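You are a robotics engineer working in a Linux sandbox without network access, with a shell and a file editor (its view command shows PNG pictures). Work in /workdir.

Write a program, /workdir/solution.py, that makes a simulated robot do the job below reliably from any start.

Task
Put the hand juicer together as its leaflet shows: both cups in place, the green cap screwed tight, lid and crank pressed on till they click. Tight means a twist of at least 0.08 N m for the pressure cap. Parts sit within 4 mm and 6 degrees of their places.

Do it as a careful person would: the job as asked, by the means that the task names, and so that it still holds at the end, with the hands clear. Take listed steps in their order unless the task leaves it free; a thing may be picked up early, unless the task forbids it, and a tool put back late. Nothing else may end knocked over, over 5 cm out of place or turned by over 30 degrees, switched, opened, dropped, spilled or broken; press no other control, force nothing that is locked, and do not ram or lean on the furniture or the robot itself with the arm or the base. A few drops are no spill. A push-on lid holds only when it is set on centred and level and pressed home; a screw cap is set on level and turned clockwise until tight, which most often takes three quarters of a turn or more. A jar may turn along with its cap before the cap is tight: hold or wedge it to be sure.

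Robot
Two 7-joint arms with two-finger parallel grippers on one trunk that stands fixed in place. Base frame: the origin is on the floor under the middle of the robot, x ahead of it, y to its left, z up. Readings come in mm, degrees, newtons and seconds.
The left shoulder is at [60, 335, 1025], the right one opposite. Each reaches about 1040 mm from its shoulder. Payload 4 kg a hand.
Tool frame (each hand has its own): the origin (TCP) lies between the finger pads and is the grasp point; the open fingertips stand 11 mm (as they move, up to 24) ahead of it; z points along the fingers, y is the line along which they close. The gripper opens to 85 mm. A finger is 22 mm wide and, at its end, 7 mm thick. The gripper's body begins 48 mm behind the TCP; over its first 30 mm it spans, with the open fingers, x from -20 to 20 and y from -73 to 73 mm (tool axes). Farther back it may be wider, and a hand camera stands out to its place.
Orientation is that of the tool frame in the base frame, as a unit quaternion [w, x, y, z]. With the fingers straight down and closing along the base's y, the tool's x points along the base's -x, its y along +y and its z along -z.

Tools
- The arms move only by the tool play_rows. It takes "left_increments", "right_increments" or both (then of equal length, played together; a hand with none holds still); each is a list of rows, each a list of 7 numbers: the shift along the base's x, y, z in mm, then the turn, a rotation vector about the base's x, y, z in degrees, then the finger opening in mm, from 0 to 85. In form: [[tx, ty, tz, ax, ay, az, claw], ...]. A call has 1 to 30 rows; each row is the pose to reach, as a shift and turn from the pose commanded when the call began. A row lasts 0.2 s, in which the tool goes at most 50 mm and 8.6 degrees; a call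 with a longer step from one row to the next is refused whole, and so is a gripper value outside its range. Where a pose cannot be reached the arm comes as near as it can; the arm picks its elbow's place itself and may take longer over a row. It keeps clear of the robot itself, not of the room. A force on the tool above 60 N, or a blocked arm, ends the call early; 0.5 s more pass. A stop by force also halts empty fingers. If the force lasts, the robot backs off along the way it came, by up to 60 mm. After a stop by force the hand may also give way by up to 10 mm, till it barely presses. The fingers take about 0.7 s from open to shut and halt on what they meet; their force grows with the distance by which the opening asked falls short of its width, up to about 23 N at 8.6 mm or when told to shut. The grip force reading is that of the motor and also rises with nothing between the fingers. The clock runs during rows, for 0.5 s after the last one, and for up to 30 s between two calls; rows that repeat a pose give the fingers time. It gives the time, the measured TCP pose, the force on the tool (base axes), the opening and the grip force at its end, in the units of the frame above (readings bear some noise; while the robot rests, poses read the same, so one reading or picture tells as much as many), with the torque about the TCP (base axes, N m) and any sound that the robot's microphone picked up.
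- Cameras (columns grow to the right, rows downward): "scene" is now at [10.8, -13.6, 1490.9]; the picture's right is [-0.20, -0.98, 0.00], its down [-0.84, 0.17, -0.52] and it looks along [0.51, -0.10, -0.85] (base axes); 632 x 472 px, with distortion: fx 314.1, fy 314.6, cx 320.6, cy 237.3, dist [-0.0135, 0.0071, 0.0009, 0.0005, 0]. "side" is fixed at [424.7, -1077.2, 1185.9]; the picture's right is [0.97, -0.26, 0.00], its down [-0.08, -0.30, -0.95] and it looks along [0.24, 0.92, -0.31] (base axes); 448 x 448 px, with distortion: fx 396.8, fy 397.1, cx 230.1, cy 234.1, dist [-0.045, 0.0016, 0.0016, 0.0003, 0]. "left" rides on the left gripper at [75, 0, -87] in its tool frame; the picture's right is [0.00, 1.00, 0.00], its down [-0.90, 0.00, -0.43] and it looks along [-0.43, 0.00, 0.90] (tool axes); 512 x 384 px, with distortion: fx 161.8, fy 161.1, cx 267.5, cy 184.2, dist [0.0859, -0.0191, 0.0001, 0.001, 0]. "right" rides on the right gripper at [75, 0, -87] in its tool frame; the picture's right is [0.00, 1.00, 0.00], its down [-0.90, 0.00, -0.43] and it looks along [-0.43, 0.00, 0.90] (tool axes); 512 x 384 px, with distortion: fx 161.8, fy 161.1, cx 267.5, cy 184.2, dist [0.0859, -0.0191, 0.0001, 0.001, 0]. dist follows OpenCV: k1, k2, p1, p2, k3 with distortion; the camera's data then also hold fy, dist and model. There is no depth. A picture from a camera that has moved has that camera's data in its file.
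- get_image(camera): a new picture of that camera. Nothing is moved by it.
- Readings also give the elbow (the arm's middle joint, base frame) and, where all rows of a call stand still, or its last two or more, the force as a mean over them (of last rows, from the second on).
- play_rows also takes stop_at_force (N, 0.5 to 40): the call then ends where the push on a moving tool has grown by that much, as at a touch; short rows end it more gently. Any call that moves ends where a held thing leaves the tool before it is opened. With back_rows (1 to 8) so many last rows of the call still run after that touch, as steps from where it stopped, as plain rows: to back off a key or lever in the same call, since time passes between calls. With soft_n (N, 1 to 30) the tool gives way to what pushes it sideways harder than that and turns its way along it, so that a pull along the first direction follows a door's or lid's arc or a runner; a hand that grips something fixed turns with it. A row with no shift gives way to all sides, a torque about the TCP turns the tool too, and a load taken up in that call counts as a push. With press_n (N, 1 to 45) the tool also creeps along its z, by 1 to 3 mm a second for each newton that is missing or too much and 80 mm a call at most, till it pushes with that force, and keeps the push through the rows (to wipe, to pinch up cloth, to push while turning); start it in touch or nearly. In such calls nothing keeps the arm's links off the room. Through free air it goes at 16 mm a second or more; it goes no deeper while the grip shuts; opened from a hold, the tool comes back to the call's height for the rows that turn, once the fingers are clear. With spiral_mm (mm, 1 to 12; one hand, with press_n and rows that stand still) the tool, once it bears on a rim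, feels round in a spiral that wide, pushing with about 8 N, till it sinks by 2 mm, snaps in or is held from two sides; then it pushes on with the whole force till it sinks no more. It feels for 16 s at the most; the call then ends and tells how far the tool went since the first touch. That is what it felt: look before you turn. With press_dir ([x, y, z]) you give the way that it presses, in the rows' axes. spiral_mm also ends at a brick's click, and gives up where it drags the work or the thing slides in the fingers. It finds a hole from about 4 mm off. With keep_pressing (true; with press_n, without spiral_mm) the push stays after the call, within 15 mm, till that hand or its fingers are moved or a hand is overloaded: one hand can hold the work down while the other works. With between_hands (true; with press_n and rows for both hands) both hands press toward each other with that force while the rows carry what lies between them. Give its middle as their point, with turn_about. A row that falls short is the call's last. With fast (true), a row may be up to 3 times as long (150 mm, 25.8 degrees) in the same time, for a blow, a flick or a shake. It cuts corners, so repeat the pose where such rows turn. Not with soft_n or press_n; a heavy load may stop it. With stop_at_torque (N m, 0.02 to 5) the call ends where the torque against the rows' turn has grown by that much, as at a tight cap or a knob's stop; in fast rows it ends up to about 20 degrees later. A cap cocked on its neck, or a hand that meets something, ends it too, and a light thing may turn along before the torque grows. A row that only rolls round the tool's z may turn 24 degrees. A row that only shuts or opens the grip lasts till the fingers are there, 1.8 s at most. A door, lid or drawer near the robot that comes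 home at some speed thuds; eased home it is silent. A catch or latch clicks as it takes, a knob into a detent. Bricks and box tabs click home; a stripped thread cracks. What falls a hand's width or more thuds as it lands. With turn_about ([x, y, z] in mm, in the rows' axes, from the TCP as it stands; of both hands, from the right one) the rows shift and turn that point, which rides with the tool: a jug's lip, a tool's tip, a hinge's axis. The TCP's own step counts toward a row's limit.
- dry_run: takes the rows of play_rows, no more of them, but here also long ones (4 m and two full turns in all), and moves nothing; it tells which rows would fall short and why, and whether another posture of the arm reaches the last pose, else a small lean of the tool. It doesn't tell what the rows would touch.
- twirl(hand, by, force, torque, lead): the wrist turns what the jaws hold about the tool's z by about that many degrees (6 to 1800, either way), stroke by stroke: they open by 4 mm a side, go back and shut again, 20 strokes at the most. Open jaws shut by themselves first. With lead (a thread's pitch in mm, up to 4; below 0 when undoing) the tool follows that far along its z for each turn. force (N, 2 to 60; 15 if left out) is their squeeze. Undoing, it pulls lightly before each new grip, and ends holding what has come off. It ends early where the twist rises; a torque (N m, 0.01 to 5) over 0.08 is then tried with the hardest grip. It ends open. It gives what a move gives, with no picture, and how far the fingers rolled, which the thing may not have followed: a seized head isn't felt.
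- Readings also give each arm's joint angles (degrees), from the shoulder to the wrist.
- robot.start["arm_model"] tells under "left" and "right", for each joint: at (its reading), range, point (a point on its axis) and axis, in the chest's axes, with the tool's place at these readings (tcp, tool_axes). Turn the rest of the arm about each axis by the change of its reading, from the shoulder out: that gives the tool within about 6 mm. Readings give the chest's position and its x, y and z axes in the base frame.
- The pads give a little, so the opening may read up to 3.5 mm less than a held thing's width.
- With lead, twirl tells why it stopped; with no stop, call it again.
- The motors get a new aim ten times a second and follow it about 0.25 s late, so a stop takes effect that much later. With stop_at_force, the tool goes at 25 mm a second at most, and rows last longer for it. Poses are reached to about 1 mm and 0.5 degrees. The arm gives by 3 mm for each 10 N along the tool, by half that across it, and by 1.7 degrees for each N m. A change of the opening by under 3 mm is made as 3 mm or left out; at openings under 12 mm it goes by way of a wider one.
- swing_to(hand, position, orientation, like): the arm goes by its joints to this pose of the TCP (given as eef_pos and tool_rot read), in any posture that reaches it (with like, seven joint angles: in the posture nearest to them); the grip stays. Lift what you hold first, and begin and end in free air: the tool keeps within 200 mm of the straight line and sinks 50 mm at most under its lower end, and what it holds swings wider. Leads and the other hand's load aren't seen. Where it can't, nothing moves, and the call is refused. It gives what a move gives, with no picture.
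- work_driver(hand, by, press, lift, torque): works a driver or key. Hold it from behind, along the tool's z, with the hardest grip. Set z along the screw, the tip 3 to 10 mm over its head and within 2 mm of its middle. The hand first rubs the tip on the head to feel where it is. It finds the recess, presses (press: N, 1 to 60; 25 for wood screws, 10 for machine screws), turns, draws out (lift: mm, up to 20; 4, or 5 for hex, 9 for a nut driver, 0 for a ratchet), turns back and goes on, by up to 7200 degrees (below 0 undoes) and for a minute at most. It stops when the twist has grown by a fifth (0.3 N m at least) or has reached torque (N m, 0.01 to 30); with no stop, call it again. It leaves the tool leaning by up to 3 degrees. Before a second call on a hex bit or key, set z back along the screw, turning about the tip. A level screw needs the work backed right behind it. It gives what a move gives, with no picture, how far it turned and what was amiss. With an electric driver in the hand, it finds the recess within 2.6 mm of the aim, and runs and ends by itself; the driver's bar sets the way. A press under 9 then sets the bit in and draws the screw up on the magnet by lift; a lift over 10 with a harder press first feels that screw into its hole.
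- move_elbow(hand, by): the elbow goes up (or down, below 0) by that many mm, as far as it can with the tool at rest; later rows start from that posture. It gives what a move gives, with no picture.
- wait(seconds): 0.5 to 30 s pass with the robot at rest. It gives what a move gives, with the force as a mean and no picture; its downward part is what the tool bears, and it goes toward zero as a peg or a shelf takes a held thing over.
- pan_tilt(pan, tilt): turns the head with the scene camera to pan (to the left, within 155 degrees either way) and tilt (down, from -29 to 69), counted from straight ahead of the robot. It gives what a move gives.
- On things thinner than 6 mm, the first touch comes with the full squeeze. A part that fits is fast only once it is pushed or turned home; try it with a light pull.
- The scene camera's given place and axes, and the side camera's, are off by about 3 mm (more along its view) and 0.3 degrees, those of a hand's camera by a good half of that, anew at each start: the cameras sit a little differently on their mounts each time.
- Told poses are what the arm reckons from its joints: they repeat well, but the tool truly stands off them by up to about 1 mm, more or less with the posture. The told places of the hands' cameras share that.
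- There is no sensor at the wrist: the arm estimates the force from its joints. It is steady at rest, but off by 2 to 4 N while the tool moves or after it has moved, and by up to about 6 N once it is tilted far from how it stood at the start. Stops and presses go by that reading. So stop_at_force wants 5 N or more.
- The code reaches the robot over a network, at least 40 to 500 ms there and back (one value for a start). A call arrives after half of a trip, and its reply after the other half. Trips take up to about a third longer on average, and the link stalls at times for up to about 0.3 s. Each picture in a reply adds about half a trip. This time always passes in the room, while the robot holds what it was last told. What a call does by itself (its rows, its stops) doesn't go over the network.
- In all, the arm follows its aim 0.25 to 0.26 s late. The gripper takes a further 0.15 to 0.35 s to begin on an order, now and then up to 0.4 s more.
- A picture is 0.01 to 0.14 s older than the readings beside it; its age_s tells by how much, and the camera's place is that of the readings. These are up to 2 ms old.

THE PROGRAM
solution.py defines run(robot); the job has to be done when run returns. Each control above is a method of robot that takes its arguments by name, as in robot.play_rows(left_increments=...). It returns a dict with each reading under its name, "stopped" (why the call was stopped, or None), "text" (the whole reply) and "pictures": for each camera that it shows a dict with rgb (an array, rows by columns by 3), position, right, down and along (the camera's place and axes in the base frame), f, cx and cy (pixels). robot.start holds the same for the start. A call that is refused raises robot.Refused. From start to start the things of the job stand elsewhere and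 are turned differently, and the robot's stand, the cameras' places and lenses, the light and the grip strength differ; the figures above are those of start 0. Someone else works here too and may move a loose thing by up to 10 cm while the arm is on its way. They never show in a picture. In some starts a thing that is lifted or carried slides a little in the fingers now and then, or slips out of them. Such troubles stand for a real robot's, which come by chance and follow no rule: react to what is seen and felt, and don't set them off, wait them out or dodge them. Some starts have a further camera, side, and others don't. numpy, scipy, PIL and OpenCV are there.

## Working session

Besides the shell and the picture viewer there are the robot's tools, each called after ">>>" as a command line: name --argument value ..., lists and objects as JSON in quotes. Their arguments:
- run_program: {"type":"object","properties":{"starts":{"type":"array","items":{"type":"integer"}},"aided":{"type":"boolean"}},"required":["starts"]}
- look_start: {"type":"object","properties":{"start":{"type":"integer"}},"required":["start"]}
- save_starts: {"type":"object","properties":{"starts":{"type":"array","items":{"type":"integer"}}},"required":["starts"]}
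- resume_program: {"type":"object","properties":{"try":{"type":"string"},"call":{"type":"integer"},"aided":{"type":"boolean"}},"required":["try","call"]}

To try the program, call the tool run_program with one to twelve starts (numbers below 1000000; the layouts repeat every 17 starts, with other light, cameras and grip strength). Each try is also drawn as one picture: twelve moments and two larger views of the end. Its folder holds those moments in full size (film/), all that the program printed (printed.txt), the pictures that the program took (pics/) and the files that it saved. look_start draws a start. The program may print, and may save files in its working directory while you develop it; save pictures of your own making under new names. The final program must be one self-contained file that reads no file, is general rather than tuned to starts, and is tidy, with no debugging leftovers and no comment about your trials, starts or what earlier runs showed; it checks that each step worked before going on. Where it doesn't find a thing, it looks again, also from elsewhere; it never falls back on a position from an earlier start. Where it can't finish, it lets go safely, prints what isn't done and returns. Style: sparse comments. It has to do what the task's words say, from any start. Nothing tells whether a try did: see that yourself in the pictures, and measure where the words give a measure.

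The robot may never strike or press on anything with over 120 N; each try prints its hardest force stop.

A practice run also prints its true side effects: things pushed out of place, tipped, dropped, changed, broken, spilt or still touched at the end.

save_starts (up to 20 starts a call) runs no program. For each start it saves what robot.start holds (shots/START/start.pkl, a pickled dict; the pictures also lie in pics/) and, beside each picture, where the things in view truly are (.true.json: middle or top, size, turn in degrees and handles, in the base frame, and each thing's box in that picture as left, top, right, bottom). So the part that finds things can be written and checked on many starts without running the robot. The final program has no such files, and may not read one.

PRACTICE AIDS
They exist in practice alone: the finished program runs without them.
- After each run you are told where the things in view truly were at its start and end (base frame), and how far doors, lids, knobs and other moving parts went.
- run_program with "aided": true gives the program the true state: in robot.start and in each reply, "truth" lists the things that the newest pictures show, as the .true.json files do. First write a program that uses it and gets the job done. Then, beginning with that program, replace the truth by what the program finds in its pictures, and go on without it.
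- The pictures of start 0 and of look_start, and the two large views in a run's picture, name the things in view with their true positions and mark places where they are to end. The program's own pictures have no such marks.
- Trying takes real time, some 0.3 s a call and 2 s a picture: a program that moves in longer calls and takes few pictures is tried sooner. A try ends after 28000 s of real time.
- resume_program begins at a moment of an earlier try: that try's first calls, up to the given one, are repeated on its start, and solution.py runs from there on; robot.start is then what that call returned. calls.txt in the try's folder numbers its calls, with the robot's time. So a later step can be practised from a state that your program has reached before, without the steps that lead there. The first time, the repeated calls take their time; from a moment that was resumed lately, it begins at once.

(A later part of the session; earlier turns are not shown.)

```bash
cd /workdir/dev; cat a_geom.py b_hand.py b_parts.py
```

```text
"""Assembles the hand juicer: finds each part by fitting its shape to the pictures, then plans, grips, seats and checks it."""
import copy
import functools
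import itertools
from collections import namedtuple

import cv2
import numpy as np
from scipy.spatial import ConvexHull, cKDTree
from scipy.spatial.transform import Rotation

UP = np.array([0.0, 0.0, 1.0])
HANDS = ("left", "right")


# ---------------------------------------------------------------- geometry

def vec(*a):
    return np.array(a, float)


def norm(v):
    return np.linalg.norm(v, axis=-1)


def unit(v):
    v = np.asarray(v, float)
    return v / np.maximum(norm(v), 1e-9)[..., None]


def turn(degrees):
    return Rotation.from_rotvec(np.radians(degrees)).as_matrix()


def turn_of(R):
    return np.degrees(Rotation.from_matrix(R).as_rotvec())


def frame(p=(0, 0, 0), R=None):
    T = np.eye(4)
    T[:3, 3] = p
    if R is not None:
        T[:3, :3] = R
    return T


def shift(x=0.0, y=0.0, z=0.0):
    return frame((x, y, z))


def spin(axis, degrees):
    c, s = np.cos(np.radians(degrees)), np.sin(np.radians(degrees))
    i, j = (axis + 1) % 3, (axis + 2) % 3
    T = np.eye(4)
    T[i, i], T[i, j], T[j, i], T[j, j] = c, -s, s, c
    return T


def rx(a):
    return spin(0, a)


def ry(a):
    return spin(1, a)


def rz(a):
    return spin(2, a)


def inv(T):
    return frame(-T[:3, :3].T @ T[:3, 3], T[:3, :3].T)


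def apply(T, points):
    return np.asarray(points, float) @ T[:3, :3].T + T[:3, 3]


def nudged(T, step, pivot=(0, 0, 0)):
    """T shifted by step[:3] and turned by step[3:] about its own point pivot, both in the outer axes."""
    R = turn(step[3:]) @ T[:3, :3]
    return frame(apply(T, pivot) + step[:3] - R @ np.asarray(pivot, float), R)


def angle(a, b):
    return np.degrees(np.arccos(np.clip(dot(unit(a), unit(b)), -1, 1)))


def dot(a, b):
    return np.sum(a * b, -1)


def heading(v):
    return np.degrees(np.arctan2(v[1], v[0]))


def wrap(a):
    return (a + 180.0) % 360.0 - 180.0


def apart(A, B):
    return norm(A[:3, 3] - B[:3, 3]), norm(turn_of(A[:3, :3] @ B[:3, :3].T))


def blend(A, B, t):
    return nudged(A, t * np.r_[B[:3, 3] - A[:3, 3], turn_of(B[:3, :3] @ A[:3, :3].T)])


# ---------------------------------------------------------------- shapes

class Round:
    """A solid of revolution. The profile runs counter-clockwise in (r, z); rims index its visible circles."""

    def __init__(self, profile, rims=(), sides=(), at=(0, 0), clear=False, colour=None):
        self.profile = np.array(profile, float)
        self.ends = np.roll(self.profile, -1, 0)
        self.at = vec(*at, 0)
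        self.rims, self.sides, self.clear, self.colour = rims, sides, clear, colour
        along = unit(self.ends - self.profile)
        self.normals = np.c_[along[:, 1], -along[:, 0]]
        self.real = (self.profile[:, 0] + self.ends[:, 0]) > 0

    def ring(self, r, z, normal, gap):
        n = max(6, int(2 * np.pi * r / gap))
        a = (np.arange(n) + 0.5) * 2 * np.pi / n
        radial = np.c_[np.cos(a), np.sin(a), 0 * a]
        return self.at + radial * r + UP * z, np.cross(UP, radial), radial * normal[0] + UP * normal[1]

    def creases(self, gap):
        return [self.ring(*self.profile[i], unit(self.normals[i] + self.normals[i - 1]), gap) for i in self.rims]

    def limbs(self, eye, gap):
        e, found = eye - self.at, []
        for i in self.sides:
            (r0, z0), (r1, z1), (nr, nz) = self.profile[i], self.ends[i], self.normals[i]
            c = (nr * r0 + nz * (z0 - e[2])) / (nr * np.hypot(e[0], e[1]) + 1e-9)
            if abs(c) < 0.97:
                n = max(1, int(np.hypot(r1 - r0, z1 - z0) / gap))
                t = ((np.arange(n) + 0.5) / n)[:, None]
                for a in np.arctan2(e[1], e[0]) + np.arccos(c) * vec(1, -1):
                    radial = vec(np.cos(a), np.sin(a), 0)
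                    along = radial * (r1 - r0) + UP * (z1 - z0)
                    found.append((self.at + radial * r0 + UP * z0 + t * along, np.tile(unit(along), (n, 1)),
                                  np.tile(radial * nr + UP * nz, (n, 1))))
        return found

    def skin(self, gap):
        found = []
        for a, b, normal in zip(self.profile[self.real], self.ends[self.real], self.normals[self.real]):
            n = max(1, int(round(norm(b - a) / gap)))
            found += [self.ring(*(a + (b - a) * (k + 0.5) / n), normal, gap)[::2] for k in range(n)]
        return found

    def corners(self):
        return np.vstack([self.ring(r, z, (0, 0), r / 4)[0] for r, z in self.profile if r])

    def hides(self, points, eye):
        p, d = points - self.at, eye - points
        a, b = self.profile[self.real], self.ends[self.real]
        dz = np.where(np.abs(b[:, 1] - a[:, 1]) < 0.01, 0.01, b[:, 1] - a[:, 1])
        slope = (b[:, 0] - a[:, 0]) / dz
        r, rate = a[:, 0] + slope * (p[:, 2:] - a[:, 1]), slope * d[:, 2:]
        A = (d[:, :2] ** 2).sum(1)[:, None] - rate ** 2 + 1e-9
        B = (p[:, :2] * d[:, :2]).sum(1)[:, None] - r * rate
        disc = B * B - A * ((p[:, :2] ** 2).sum(1)[:, None] - r * r)
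        root, hit = np.sqrt(np.maximum(disc, 0)), False
        for t in ((-B + root) / A, (-B - root) / A):
            u = (p[:, 2:] + t * d[:, 2:] - a[:, 1]) / dz
            hit = hit | ((disc > 0) & (t > 0) & (t < 1) & (u >= 0) & (u <= 1))
        return hit.any(1)

    def distance(self, points):
        p = points - self.at
        r, z = np.hypot(p[:, 0], p[:, 1]), p[:, 2]
        best, inside = np.full(len(p), np.inf), np.zeros(len(p), bool)
        for (r0, z0), (r1, z1) in zip(self.profile[self.real], self.ends[self.real]):
            dr, dz = r1 - r0, z1 - z0
            t = np.clip(((r - r0) * dr + (z - z0) * dz) / (dr * dr + dz * dz), 0, 1)
            best = np.minimum(best, (r - r0 - t * dr) ** 2 + (z - z0 - t * dz) ** 2)
            if dz:
                inside ^= ((z0 > z) != (z1 > z)) & (r < r0 + (z - z0) * dr / dz)
        return np.sqrt(best) * np.where(inside, -1, 1)


def rod(r, z0, z1, at=(0, 0), rims=(1, 2), colour=None):
    return Round([(0, z0), (r, z0), (r, z1), (0, z1)], rims, (1,), at, colour=colour)


def tube(inner, outer, z0, z1, at=(0, 0), rims=(1, 2, 3), sides=(1,), clear=False, colour=None):
    return Round([(inner, z0), (outer, z0), (outer, z1), (inner, z1)], rims, sides, at, clear, colour)


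class Block:
    clear = False

    def __init__(self, low, high, drawn=True, colour=None):
        self.middle, self.half = (vec(*high) + low) / 2, (vec(*high) - low) / 2
        self.drawn, self.colour = drawn, colour

    def creases(self, gap):
        return []

    def limbs(self, eye, gap):
        found, axes, e = [], np.eye(3), eye - self.middle
        for k, si, sj in itertools.product(range(3 * self.drawn), (-1, 1), (-1, 1)):
            i, j = (k + 1) % 3, (k + 2) % 3
            if (si * e[i] > self.half[i]) != (sj * e[j] > self.half[j]):
                n, out = max(1, int(2 * self.half[k] / gap)), axes[i] * si + axes[j] * sj
                t = ((np.arange(n) + 0.5) * 2 / n - 1)[:, None]
                found.append((self.middle + (out + t * axes[k]) * self.half, np.tile(axes[k], (n, 1)),
                              np.tile(out * 0.7, (n, 1))))
        return found

    def skin(self, gap):
        found, counts = [], np.maximum(1, np.round(2 * self.half / gap)).astype(int)
        for k, s in itertools.product(range(3), (-1, 1)):
            ticks = [[s] if i == k else (np.arange(n) + 0.5) * 2 / n - 1 for i, n in enumerate(counts)]
            p = self.middle + np.array(list(itertools.product(*ticks))) * self.half
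            found.append((p, np.tile(np.eye(3)[k] * s, (len(p), 1))))
        return found

    def corners(self):
        return self.middle + self.half * np.array(list(itertools.product((-1, 1), repeat=3)))

    def hides(self, points, eye):
        d = eye - points + 1e-9
        t0, t1 = (self.middle - self.half - points) / d, (self.middle + self.half - points) / d
        return np.maximum(np.minimum(t0, t1).max(1), 0) < np.minimum(np.maximum(t0, t1).min(1), 1)

    def distance(self, points):
        q = np.abs(points - self.middle) - self.half
        return norm(np.maximum(q, 0)) + np.minimum(q.max(1), 0)


class Shape:
    """A part in its own frame: the origin at its foot, z up its axis."""

    def __init__(self, *solids, gap=3.0, keyed=False, shown=lambda p: p[:, 2] > -0.1):
        self.solids, self.gap, self.keyed, self.shown = solids, gap, keyed, shown
        patches = [(p, n, s.colour) for s in solids for p, n in s.skin(max(gap * 1.5, 4))]
        self.skin = np.vstack([p for p, _, _ in patches])
        self.normals = np.vstack([n for _, n, _ in patches])
        self.colours = np.array([c or "" for p, _, c in patches for _ in p])
        self.middle = (self.skin.min(0) + self.skin.max(0)) / 2
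        self.radius = norm(self.skin - self.middle).max() + 2
        self.creases = [c for s in solids for c in s.creases(gap)]
        self.corners = [s.corners() for s in solids]
        self.hull = np.vstack(self.corners)
        self.cloud = np.vstack([self.skin, self.hull] + [c[0] for c in self.creases])

    def hides(self, points, eye):
        hit = np.zeros(len(points), bool)
        for solid in self.solids:
            if not solid.clear:
                hit |= solid.hides(points, eye)
        return hit

    def edges(self, eye):
        """Points, tangents and outward normals of the edges seen from eye."""
        found = self.creases + [e for s in self.solids for e in s.limbs(eye, self.gap)]
        p, tangent, out = (np.vstack(x) for x in zip(*found))
        seen = ~self.hides(p + 0.4 * out, eye) & self.shown(p)
        return p[seen], tangent[seen], out[seen]

    def distance(self, points):
        return np.min([s.distance(points) for s in self.solids], 0)


def tip_of(opening):
    """How far the fingertips stand ahead of the TCP."""
    return np.sqrt(57.15 ** 2 - (opening / 2 - 4.9) ** 2) - 32.0


def hand_pieces(opening):
    """The hand as convex pieces in the tool frame: fingers and links, palm, camera, wrist."""
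    h, t = opening / 2, tip_of(opening)
    a = np.radians(46 * (1 - opening / 85))
    ky, kz = 30.6 + 31.5 * np.cos(a) + 3.8 * np.sin(a), -83.5 + 31.5 * np.sin(a) - 3.8 * np.cos(a)
    links = [(11, [(h, t), (h + 7, t), (h + 13, t - 22), (h + 14, t - 38), (h, t - 38)]),
             (14, [(h + 1, t - 38), (h + 16, t - 36), (h + 31, t - 47), (h + 29, t - 57), (h + 2, t - 50)]),
             (14, [(h + 19, t - 50), (h + 31, t - 47), (ky + 7, kz), (ky + 2, kz - 7), (ky - 7, kz - 2)]),
             (19.5, [(h + 1, t - 42), (h + 9, t - 38), (h + 14, t - 47), (20, -80), (7, -76)])]
    pieces = [np.array([(x, s * y, z) for x in (-w, w) for y, z in corners], float)
              for w, corners in links for s in (-1, 1)]
    palm = [(x * w, y * b, z) for w, b, z in ((16, 24, -48), (24, 40, -62), (38, 42, -85), (38, 42, -105)) for x in (-1, 1) for y in (-1, 1)]
    camera = [(x, y, z) for x, z in ((62, -89), (90, -76), (104, -108), (36, -135), (36, -115)) for y in (-17, 17)]
    wrist = [(x, y, z) for x, z in ((-42, -105), (42, -105), (90, -150), (90, -190), (-46, -310), (46, -310)) for y in (-46, 46)]
    return pieces + [np.array(p, float) for p in (palm, camera, wrist)]


def filled(corners):
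    return (corners[:, None] + (corners - corners[:, None]) * np.linspace(0, 0.5, 4)[:, None, None, None]).reshape(-1, 3)


@functools.lru_cache(None)
def hand_cloud():
    points = np.vstack([filled(p) for p in hand_pieces(85)])
    return np.unique(np.round(points / 12), axis=0) * 12


@functools.lru_cache(None)
def hand_hulls(opening):
    return [(p.min(0), p.max(0), np.unique(ConvexHull(p).equations.round(5), axis=0)) for p in hand_pieces(opening)]


def hand_gaps(T, opening, cloud, far=30.0):
    """For each piece of the hand, how near the points come to it; below zero if they are inside."""
    p = apply(inv(T), cloud)
    p = p[(np.abs(p[:, 0] - 25) < 80 + far) & (np.abs(p[:, 1]) < 75 + far) & (p[:, 2] < 25 + far)]
    gaps = []
    for low, high, planes in hand_hulls(round(opening)):
        boxed = np.maximum(low - p, p - high).max(1)
        near = boxed < far
        gaps.append(np.maximum((p[near] @ planes[:, :3].T + planes[:, 3]).max(1), boxed[near]).min(initial=far))
    return np.array(gaps)


PADS = Shape(Block((-10.9, 42.7, -22), (9, 50.7, 11)), Block((-10.9, -50.7, -22), (9, -42.7, 11)), gap=1.5,
             shown=lambda p: (p[:, 2] > -15) & ((np.abs(p[:, 1]) < 50.6) | (p[:, 2] > 3)))


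# ---------------------------------------------------------------- the juicer

def cup(**look):
    return Shape(Round([(0, 0), (25.3, 0), (28.4, 64), (25.4, 64), (22.5, 3), (0, 3)], (1, 2, 3), (1,), **look))


DECK, DRUM, CUP_X, PIN_Y = 4.2, 76.3, 118.0, 68.1
STUD_X, CHUTE_Y, KNOB_Y = -104.0, 35.1, -68.0

SHAPES = {
    "stand": Shape(
        Block((-155, -85, 0), (155, 85, DECK), colour="grey"), rod(78.8, DECK, DRUM, colour="pale"),
        tube(51.4, 56, DRUM, 80.5, rims=(0, 1, 2, 3), sides=()), rod(3.6, DRUM, 102, (0, PIN_Y), rims=(2,)),
        *[tube(27.3, 31.2, DECK, 6.4, (x, 0), (0, 1, 2, 3), ()) for x in (-CUP_X, CUP_X)], gap=5, keyed=True),
    "pulp cup": cup(colour="black"),
    "juice cup": cup(clear=True, colour="clear"),
    "bowl": Shape(
        Round([(0, 0), (51, 0), (55, 74), (52.5, 74), (48.5, 3), (0, 3)], (1, 2, 3), (1,), clear=True),
        Round([(0, 3), (5, 3), (5, 76), (3, 80), (0, 80)], (), (1,)),
        Block((52, -11.4, 8.3), (128, 11.4, 21.8), colour="orange"),
        Block((-128, -11.5, 8.3), (-52, 11.5, 21.5), colour="black"),
        rod(4.3, 21.5, 35.2, (STUD_X, 0), rims=(2,)), tube(4.2, 9.8, 6, 11, (0, PIN_Y)), keyed=True),
    "cap": Shape(Round([(6, 0), (14, 0), (14.2, 16), (13.2, 18), (0, 18), (0, 14), (6, 14)], (0, 1, 3), (1,), colour="green"), gap=2),
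    "seal": Shape(tube(6.3, 20, 0, 9, colour="orange"), gap=2),
    "strainer": Shape(
        Round([(21.2, 0), (21.2, 4), (43.5, 62), (41.9, 62), (19.5, 4), (5.5, 4), (5.5, 0)], (0, 4, 5), (1,), colour="steel"),
        tube(41.9, 45.9, 62, 72, colour="black")),
    "auger": Shape(Round([(0, 0), (15, 0), (25, 62), (19.9, 69), (0, 69)], (1, 3), (), colour="brown"), rod(6.9, 69, 142), gap=2),
    "lid": Shape(
        Round([(7.4, 0), (50.6, 0), (50.6, 8), (59.2, 8), (59.2, 26.3), (7.4, 26.3)], (3, 4, 5), (3,), colour="pale"),
        tube(13.7, 16.3, 26.3, 54, (0, CHUTE_Y), (2, 3)), keyed=True),
    "pusher": Shape(Round([(0, 0), (11.7, 0), (11.7, 28), (16.9, 28), (16.9, 34), (15.1, 43), (0, 43)],
                          (1, 3, 5), (1, 3, 4), colour="orange"), gap=2),
    "crank": Shape(
        rod(12, 0, 21, colour="black"), Block((-7.3, -77.2, 0.6), (7.3, -11, 7.7), colour="black"),
        Round([(0, 7.7), (8.5, 7.7), (11.5, 36), (9.2, 42), (0, 42)], (3,), (1, 2), (0, KNOB_Y), colour="orange"),
        gap=2, keyed=True),
}
SHAPES["board"] = Shape(Block((-410, -165, 0), (410, 165, 12)), gap=12)
SHAPES["ring"] = Shape(tube(17, 20, 0, 5, colour="brown"), gap=2)
SHAPES["leaflet"] = Shape(Block((0, -210, 0), (3, 210, 297)), gap=10)
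TABLE = Shape(Block((-600, -350, -1), (600, 350, 0)), gap=20)

TABLE_Z, BOARD_Z, LEAFLET_LEAN = 740.0, 752.0, 27.0

# For each loose part: its most telling colour, that patch's radius, and the tilts in which the part can rest.
LOOKS = {
    "bowl": ("orange", 14, (0,)),
    "lid": ("pale", 50, (0,)),
    "strainer": ("steel", 35, (0, 69, 50)),
    "pulp cup": ("black", 28, (0, 87)),
    "auger": ("brown", 22, (0, 81)),
    "seal": ("orange", 16, (0, 25)),
    "pusher": ("orange", 15, (0, 80)),
    "crank": ("orange", 12, (0, 86, -86)),
    "cap": ("green", 13, (0, 90)),
    "juice cup": ("clear", 28, (0, 87)),
}
```

```bash
cd /workdir/dev; cat c_vision.py d_arm.py
```

```text
# ---------------------------------------------------------------- pictures

def above(x, limit, width):
    return 0.5 + 0.5 * np.tanh((x - limit) / (2 * width))


# Functions of log red/green, log green/blue and log brightness, each relative to the board.
COLOURS = {
    "green": lambda a, b, v: above(-a, 0.2, 0.04) * above(b - a, 0.25, 0.05),
    "orange": lambda a, b, v: above(a + b + 0.45 * v, 0.2, 0.06),
    "brown": lambda a, b, v: above(a - b, 0.03, 0.04) * above(a, 0.07, 0.04) * above(-v, 0.35, 0.1),
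    "black": lambda a, b, v: above(-a - b - 0.15 * v, 0.0, 0.05) * above(-v, 0.45, 0.12),
    "steel": lambda a, b, v: above(-a - b, 0.0, 0.07) * above(-v, 0.0, 0.15),
    "grey": lambda a, b, v: above(-a - b, 0.15, 0.05),
    "pale": lambda a, b, v: above(-a - b, 0.15, 0.05) * above(v, -0.2, 0.1),
    "clear": lambda a, b, v: np.clip(0.5 - a - b, 0, 1) * above(v, -0.9, 0.1),
}


class View:
    """One picture with its camera. mount is the camera's offset from its told place; hand is the tool that bears it."""

    def __init__(self, picture, mount, hand=None, opening=85.0, strangers=()):
        axes = np.array([picture[k] for k in ("right", "down", "along")], float).T
        self.told = frame(picture["position"], Rotation.from_matrix(axes).as_matrix())
        self.mount, self.hand = mount, hand
        self.focal = vec(picture["f"], picture.get("fy", picture["f"]))
        self.centre = vec(picture["cx"], picture["cy"]) - 0.5
        self.dist = picture.get("dist", np.zeros(5))
        self.rgb = cv2.GaussianBlur(np.asarray(picture["rgb"], np.float32), (0, 0), 0.6)
        self.gx, self.gy = (cv2.Scharr(self.rgb, -1, *d, scale=1 / 32) for d in ((1, 0), (0, 1)))
        self.grain = 1.5 + float(np.median(norm(self.gx)))
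        self.free = np.zeros(self.rgb.shape[:2], np.float32)
        self.free[2:-2, 2:-2] = 1
        if hand is not None:
            self.mask(hand, hand_pieces(opening)[:-2])
        for T, width in strangers:
            self.mask(T, hand_pieces(width))
        xx, xy, yy = ((a * b).sum(2) for a, b in ((self.gx, self.gx), (self.gx, self.gy), (self.gy, self.gy)))
        ways = np.dstack([xx - yy, 2 * xy]) * (self.free / (xx + yy + (3 * self.grain) ** 2))[..., None]
        self.ways = cv2.GaussianBlur(ways, (0, 0), 1.2)
        self.tones, self.likes = np.log(self.rgb + 8), {}

    def balance(self, board):
        """Takes the board's wood as the measure of colour and brightness."""
        grid = np.mgrid[-400:400:40j, -160:160:16j, 12:12:1j].reshape(3, -1).T
        uv = self.project(apply(board, grid))
        tones = sample(self.tones, uv[sample(self.free, uv) > 0.99])
        wood = tones[(tones[:, 0] - tones[:, 2] > 0.25) & (tones[:, 0] - tones[:, 1] < 0.33)]
        if len(wood) < 20:
            wood = tones if len(tones) else self.tones.reshape(-1, 3)
        self.tones -= np.median(wood, 0)
        return self

    def like(self, colour):
        if colour not in self.likes:
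            r, g, b = cv2.split(self.tones)
            self.likes[colour] = COLOURS[colour](r - g, g - b, g) * self.free
        return self.likes[colour]

    def paint(self, mask, points):
        uv = self.project(points)
        uv = uv[uv[:, 0] > -1e4]
        if len(uv):
            cv2.fillConvexPoly(mask, cv2.convexHull(np.round(uv).astype(np.int32)), 1)

    @property
    def pose(self):
        return self.told @ self.mount

    @property
    def eye(self):
        return self.pose[:3, 3]

    def mask(self, T, pieces):
        """Leaves out the pixels that these pieces of a hand at T cover."""
        hidden = np.zeros(self.free.shape, np.uint8)
        for piece in pieces:
            self.paint(hidden, apply(T, filled(piece)))
        self.free[cv2.dilate(hidden, np.ones((3, 3), np.uint8)) > 0] = 0

    def unmasked(self):
        view = copy.copy(self)
        view.free = np.ones_like(self.free)
        return view

    def project(self, points):
        P = self.pose
        c = (points - P[:3, 3]) @ P[:3, :3]
        x, y = c[..., 0] / np.maximum(c[..., 2], 1), c[..., 1] / np.maximum(c[..., 2], 1)
        k1, k2, p1, p2, k3 = self.dist
        r2 = x * x + y * y
        q = np.minimum(r2, 3.6)
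        k = 1 + q * (k1 + q * (k2 + q * k3))
        uv = np.stack([x * k + 2 * p1 * x * y + p2 * (r2 + 2 * x * x),
                       y * k + 2 * p2 * x * y + p1 * (r2 + 2 * y * y)], -1) * self.focal + self.centre
        uv[r2 > 9] = -2e4
        return uv

    def slopes(self, points):
        """Pixels, and how they move per mm along each axis."""
        uv = self.project(points + np.vstack([np.zeros(3), np.eye(3)])[:, None])
        return uv[0], (uv[1:] - uv[0]).transpose(1, 2, 0)

    def outline(self, shape, T, others=()):
        """The shape's edge points that show: places, pixels, pixel normals, pixel slopes, pixel lengths."""
        p, tangent, out = shape.edges(apply(inv(T), self.eye))
        p, tangent, out = apply(T, p), tangent @ T[:3, :3].T, out @ T[:3, :3].T
        uv, J = self.slopes(p)
        seen = sample(self.free, uv) > 0.99
        seen[seen] = ~covered(p[seen] + 0.5 * out[seen], self.eye, others)
        along = np.einsum("nij,nj->ni", J[seen], tangent[seen])
        return p[seen], uv[seen], unit(along[:, ::-1] * vec(1, -1)), J[seen], norm(along) * shape.gap

    def match(self, shape, T, reach, others=()):
        """For each edge point: its place, pixels per mm across the edge, the way to the picture's edge, a weight."""
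        p, uv, n, J, length = self.outline(shape, T, others)
        if len(p) < 4:
            return np.zeros((0, 3)), np.zeros((0, 3)), np.zeros(0), np.zeros(0), np.zeros(0)
        offsets = np.arange(-np.ceil(reach) - 0.5, np.ceil(reach) + 0.6, 0.5)
        at = uv[:, None] + offsets[:, None] * n[:, None]
        gx, gy = sample(self.gx, at), sample(self.gy, at)
        nx, ny = n[:, 0, None, None], n[:, 1, None, None]
        across = norm(gx * nx + gy * ny)
        clean = np.maximum(across ** 2 - 3 * norm(gy * nx - gx * ny) ** 2, 0) * (sample(self.free, at) > 0.99)
        strength = (clean / (across ** 2 + (1.5 * self.grain) ** 2))[:, 1:-1]
        before, here, after = across[:, :-2], across[:, 1:-1], across[:, 2:]
        strength *= (here >= before) & (here > after)
        best = np.argmax(strength * here ** 0.25 * np.exp(-(offsets[1:-1] / reach) ** 2), 1)
        i = np.arange(len(p)), best
        fine = 0.25 * (after[i] - before[i]) / np.maximum(2 * here[i] - before[i] - after[i], 1e-6)
        length = np.minimum(length, 3.0)
        return p, np.einsum("ni,nij->nj", n, J), offsets[1:-1][best] + np.clip(fine, -0.3, 0.3), strength[i] * length, length


def sample(image, uv):
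    flat = np.asarray(uv, np.float32).reshape(-1, 2)
    padded = np.zeros((len(flat) // 256 + 1, 256, 2), np.float32)
    padded.reshape(-1, 2)[:len(flat)] = flat
    found = cv2.remap(image, padded, None, cv2.INTER_LINEAR).reshape((-1,) + image.shape[2:])
    return found[:len(flat)].reshape(np.shape(uv)[:-1] + image.shape[2:])


def covered(points, eye, others):
    hit = np.zeros(len(points), bool)
    for shape, T in others:
        middle, ray = apply(T, shape.middle) - points, eye - points
        t = np.clip((middle * ray).sum(1) / (ray * ray).sum(1), 0, 1)
        near = ~hit & (norm(middle - t[:, None] * ray) < shape.radius)
        if near.any():
            hit[near] = shape.hides(apply(inv(T), points[near]), apply(inv(T), eye))
    return hit


def lever(points, pull, pivot):
    return np.c_[pull, np.radians(np.cross(points - pivot, pull))]


def robust_step(A, way, weight, reach, so_far):
    step = np.zeros(len(so_far))
    for _ in range(4):
        w = weight / (1 + ((way - A @ step) / (0.3 * reach)) ** 2) / (1 + reach ** 2)
        step = np.linalg.solve((A.T * w) @ A + np.eye(len(step)), (A.T * w) @ way - so_far)
    return step


def fit(shape, T, views, freedom, others=(), reaches=(4, 3, 2, 1.5, 1.2), axes=np.eye(3), pivot=None):
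    """Moves the pose T onto the pictures' edges. freedom: likely errors along and about axes, in mm and degrees."""
    pivot = shape.middle if pivot is None else pivot
    basis = np.kron(np.eye(2), axes) * np.asarray(freedom, float)
    total = np.zeros(6)
    for reach in reaches:
        p, pull, way, weight, _ = (np.concatenate(x) for x in zip(*[v.match(shape, T, reach, others) for v in views]))
        step = robust_step(lever(p, pull, apply(T, pivot)) @ basis, way, weight, reach, total)
        T, total = nudged(T, basis @ step, pivot), total + step
    return T


def support(shape, T, views, others=()):
    """The share of the outline that the pictures bear out, and that outline's length in pixels."""
    _, _, way, weight, length = (np.concatenate(x) for x in zip(*[v.match(shape, T, 1.5, others) for v in views]))
    return (weight * np.exp(-(way / 1.1) ** 2)).sum() / (length.sum() + 15), length.sum()


def patches(shape, T, view, others):
    """Pixels and pixel slopes of the shape's coloured faces that show, by colour."""
    p, eye = shape.skin + 0.5 * shape.normals, apply(inv(T), view.eye)
    facing = np.flatnonzero(((shape.normals * unit(eye - p)).sum(1) > 0.3) & (shape.colours != ""))
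    facing = facing[::len(facing) // 80 + 1]
    facing = facing[~shape.hides(p[facing], eye)]
    p = apply(T, p[facing])
    uv, J = view.slopes(p)
    seen = (sample(view.free, uv) > 0.99) & ~covered(p, view.eye, others)
    colours = shape.colours[facing]
    return [(c, uv[seen & (colours == c)], J[seen & (colours == c)]) for c in sorted(set(colours[seen]))]


def colouring(shape, T, views, others=()):
    found = {}
    for view in views:
        for colour, uv, _ in patches(shape, T, view, others):
            found.setdefault(colour, []).extend(sample(view.like(colour), uv))
    return np.prod([np.mean(x) for x in found.values()]) ** (1 / len(found)) if found else 0.0


def scan(shape, T, views, others, radius, step, coloured=True):
    """The best level shift of the pose T, with its score."""
    ticks = np.arange(-radius, radius + 0.1, step)
    shifts = np.array(list(itertools.product(ticks, ticks)), np.float32)
    edge, count, tint, tinted = np.zeros(len(shifts)), 20, np.zeros(len(shifts)), 5

    def moved(uv, J):
        return uv + (shifts @ J[:, :, :2].reshape(-1, 2).T).reshape(len(shifts), -1, 2)

    for view in views:
        _, uv, n, J, _ = view.outline(shape, T, others)
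        uv, n, J = (x[::len(n) // 90 + 1] for x in (uv, n, J))
        doubled = np.c_[n[:, 0] ** 2 - n[:, 1] ** 2, 2 * n[:, 0] * n[:, 1]]
        edge += sample(view.ways, moved(uv, J)).reshape(len(shifts), -1) @ doubled.ravel()
        count += len(uv)
        for colour, uv, J in patches(shape, T, view, others) if coloured else ():
            tint += sample(view.like(colour), moved(uv[::2], J[::2])).sum(1)
            tinted += len(uv[::2])
    score = edge / count * (0.3 + tint / tinted)
    return score.max(), shift(*shifts[score.argmax()]) @ T


def calibrate(views, shape, T, freedom, trust):
    """Corrects the cameras' mounts in place, from their own fingertips and from a shape that they all see."""
    mounts = list({id(v.mount): v.mount for v in views}.values())
    slack = vec(2, 2, 3, 0.2, 0.2, 0.2)
    scale = np.r_[freedom, np.tile(slack, len(mounts))]
    total = np.r_[np.zeros(6), np.concatenate([np.r_[m[:3, 3], turn_of(m[:3, :3])] / slack for m in mounts])]
    bare = {view: view.unmasked() for view in views if view.hand is not None}
    for reach in (3, 2, 1.5, 1.2, 1.2) if trust else (6, 5, 4, 3, 2):
        rows = []
        for view in views:
            column = 6 + 6 * [m is view.mount for m in mounts].index(True)
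            targets = [(view, shape, T, trust)] + ([(bare[view], PADS, view.hand, 1.0)] if view in bare else [])
            for seen_in, target, pose, share in targets:
                p, pull, way, weight, _ = seen_in.match(target, pose, reach)
                A = np.zeros((len(p), len(scale)))
                A[:, :6] = lever(p, pull, apply(T, shape.middle)) * (target is shape)
                A[:, column:column + 6] = -lever(p, pull, view.eye) @ np.kron(np.eye(2), view.pose[:3, :3])
                rows.append((A * scale, way, weight * share))
        step = robust_step(*(np.concatenate(x) for x in zip(*rows)), reach, total)
        total, change = total + step, (step * scale).reshape(-1, 6)
        T = nudged(T, change[0], shape.middle)
        for mount, d in zip(mounts, change[1:]):
            mount[:] = mount @ frame(d[:3], turn(d[3:]))
    return T


# ---------------------------------------------------------------- arms

UPPER_ARM, FOREARM, WRIST_TO_TCP, REACH = 420.8, 314.3, 309.5, 724.0
DOWN = frame(R=np.diag([-1.0, 1.0, -1.0]))
LENS = vec(75, 0, -87)


class Trouble(Exception):
    pass


def pointing(p, yaw=0.0, lean=0.0):
    """A tool pose whose camera looks toward the heading yaw, with the fingers swung that way by lean."""
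    return frame(p) @ rz(yaw) @ ry(-lean) @ DOWN


class Arm:
    def __init__(self, rig, side):
        self.rig, self.side = rig, side
        self.sign = 1 if side == "left" else -1
        self.shoulder = vec(*rig.now["chest position"]) + rig.robot.start["arm_model"][side]["point"][1]
        self.home = pointing((400, 470 * self.sign, 1030), 180)
        self.grip = 85.0

    def read(self, name):
        return self.rig.now[self.side + "_" + name]

    @property
    def other(self):
        return self.rig.arms[self.side == "left"]

    @property
    def pose(self):
        w, x, y, z = self.read("tool_rot")
        return frame(self.read("eef_pos"), Rotation.from_quat([x, y, z, w]).as_matrix())

    def forearm(self, p, z):
        """The forearm's direction for a tool at p that points along z, and the wrist's distance from the shoulder."""
        span = p - WRIST_TO_TCP * z - self.shoulder
        along, d = unit(span), np.clip(norm(span), 200, UPPER_ARM + FOREARM - 1)[..., None]
        cosine = (FOREARM ** 2 + d * d - UPPER_ARM ** 2) / (2 * FOREARM * d)
        up = unit(UP - along * along[..., 2:])
        elbow = 0.94 * up + 0.34 * self.sign * np.cross(up, along)
        return along * cosine - elbow * np.sqrt(1 - cosine ** 2), norm(span)

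    def posture(self, T):
        """Stretch in mm, wrist bend and wrist roll in degrees."""
        x, z = T[..., :3, 0], T[..., :3, 2]
        fore, reach = self.forearm(T[..., :3, 3], z)
        return reach, angle(fore, z), np.degrees(np.arctan2(dot(np.cross(fore, x), z), dot(fore, x)))

    def strain(self, T):
        """How awkward the poses are; infinite beyond the arm's range."""
        reach, bend, roll = self.posture(T)
        over = np.maximum([(reach - REACH) / 40 + 1, (380 - reach) / 80, (42 - bend) / 20, (bend - 95) / 15,
                           (np.abs(roll) - 110) / 40], 0)
        crossed = np.maximum(-self.sign * T[..., 1, 3], 0) / 300
        return np.where(over.max(0) > 1, np.inf, (over ** 2).sum(0) + crossed)

    def drawn_in(self, p, z):
        span = p - WRIST_TO_TCP * z - self.shoulder
        excess = norm(span[:2]) - np.sqrt(max(REACH ** 2 - span[2] ** 2, 1))
        return p - max(excess, 0) * unit(vec(*span[:2], 0))

    def raised(self, T, height):
        return frame(self.drawn_in(vec(*T[:2, 3], max(height, T[2, 3])), T[:3, 2]), T[:3, :3])

    def sweep(self, A, B):
        """Poses from A to B in which the wrist rolls without meeting its stop."""
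        joint = self.sign * self.read("joint angles")[6]
        first, last = joint + wrap(self.posture(A)[2] - joint), self.posture(B)[2]
        count = int(max(apart(A, B)[0] / 25, angle(A[:3, 2], B[:3, 2]) / 8, abs(last - first) / 12)) + 2
        poses = []
        for t in np.linspace(0, 1, count)[1:-1]:
            between = A + t * (B - A)
            z = unit(between[:3, 2])
            p = self.drawn_in(between[:3, 3], z)
            y = unit(np.cross(z, self.forearm(p, z)[0]))
            poses.append(frame(p, np.c_[np.cross(y, z), y, z]) @ rz(first + t * (last - first)))
        return poses + [B]


def paced(start, poses, step=45.0, swing=8.0):
    """Rows that pass evenly through poses, no longer than step and swing."""
    knots = [start] + list(poses)
    cost = np.cumsum([0] + [max(d / step, a / swing, 1e-6) for d, a in map(apart, knots, knots[1:])])
    rows = []
    for c in np.linspace(0, cost[-1], int(np.ceil(cost[-1])) + 1)[1:]:
        i = min(np.searchsorted(cost, c), len(knots) - 1)
        rows.append(blend(knots[i - 1], knots[i], (c - cost[i - 1]) / (cost[i] - cost[i - 1])))
    return rows


class Rig:
    def __init__(self, robot):
        self.robot, self.now = robot, robot.start
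        self.arms = [Arm(self, side) for side in HANDS]

    def call(self, name, **options):
        self.now = {**self.now, **getattr(self.robot, name)(**options)}
        return self.now

    def play(self, paths, **options):
        """Moves the arms through their rows of poses; returns why it was stopped, if it was."""
        count = max(map(len, paths.values()))
        starts = {arm: arm.pose for arm in paths}
        for first in range(0, count, 30):
            rows = {}
            for arm, path in paths.items():
                A, part = starts[arm], [path[min(i, len(path) - 1)] for i in range(first, min(count, first + 30))]
                rows[arm.side + "_increments"] = [
                    np.r_[T[:3, 3] - A[:3, 3], turn_of(T[:3, :3] @ A[:3, :3].T), arm.grip].tolist() for T in part]
                starts[arm] = part[-1]
            if self.call("play_rows", **rows, **options)["stopped"]:
                break
        return self.now["stopped"]

    def go(self, arm, poses, step=45.0, swing=8.0, **options):
        return self.play({arm: paced(arm.pose, poses, step, swing) + [poses[-1]]}, **options)

    def set_grip(self, arm, opening):
        arm.grip = float(np.clip(opening, 0, 85))
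        self.play({arm: [arm.pose] * 2})
        return arm.read("opening")
```

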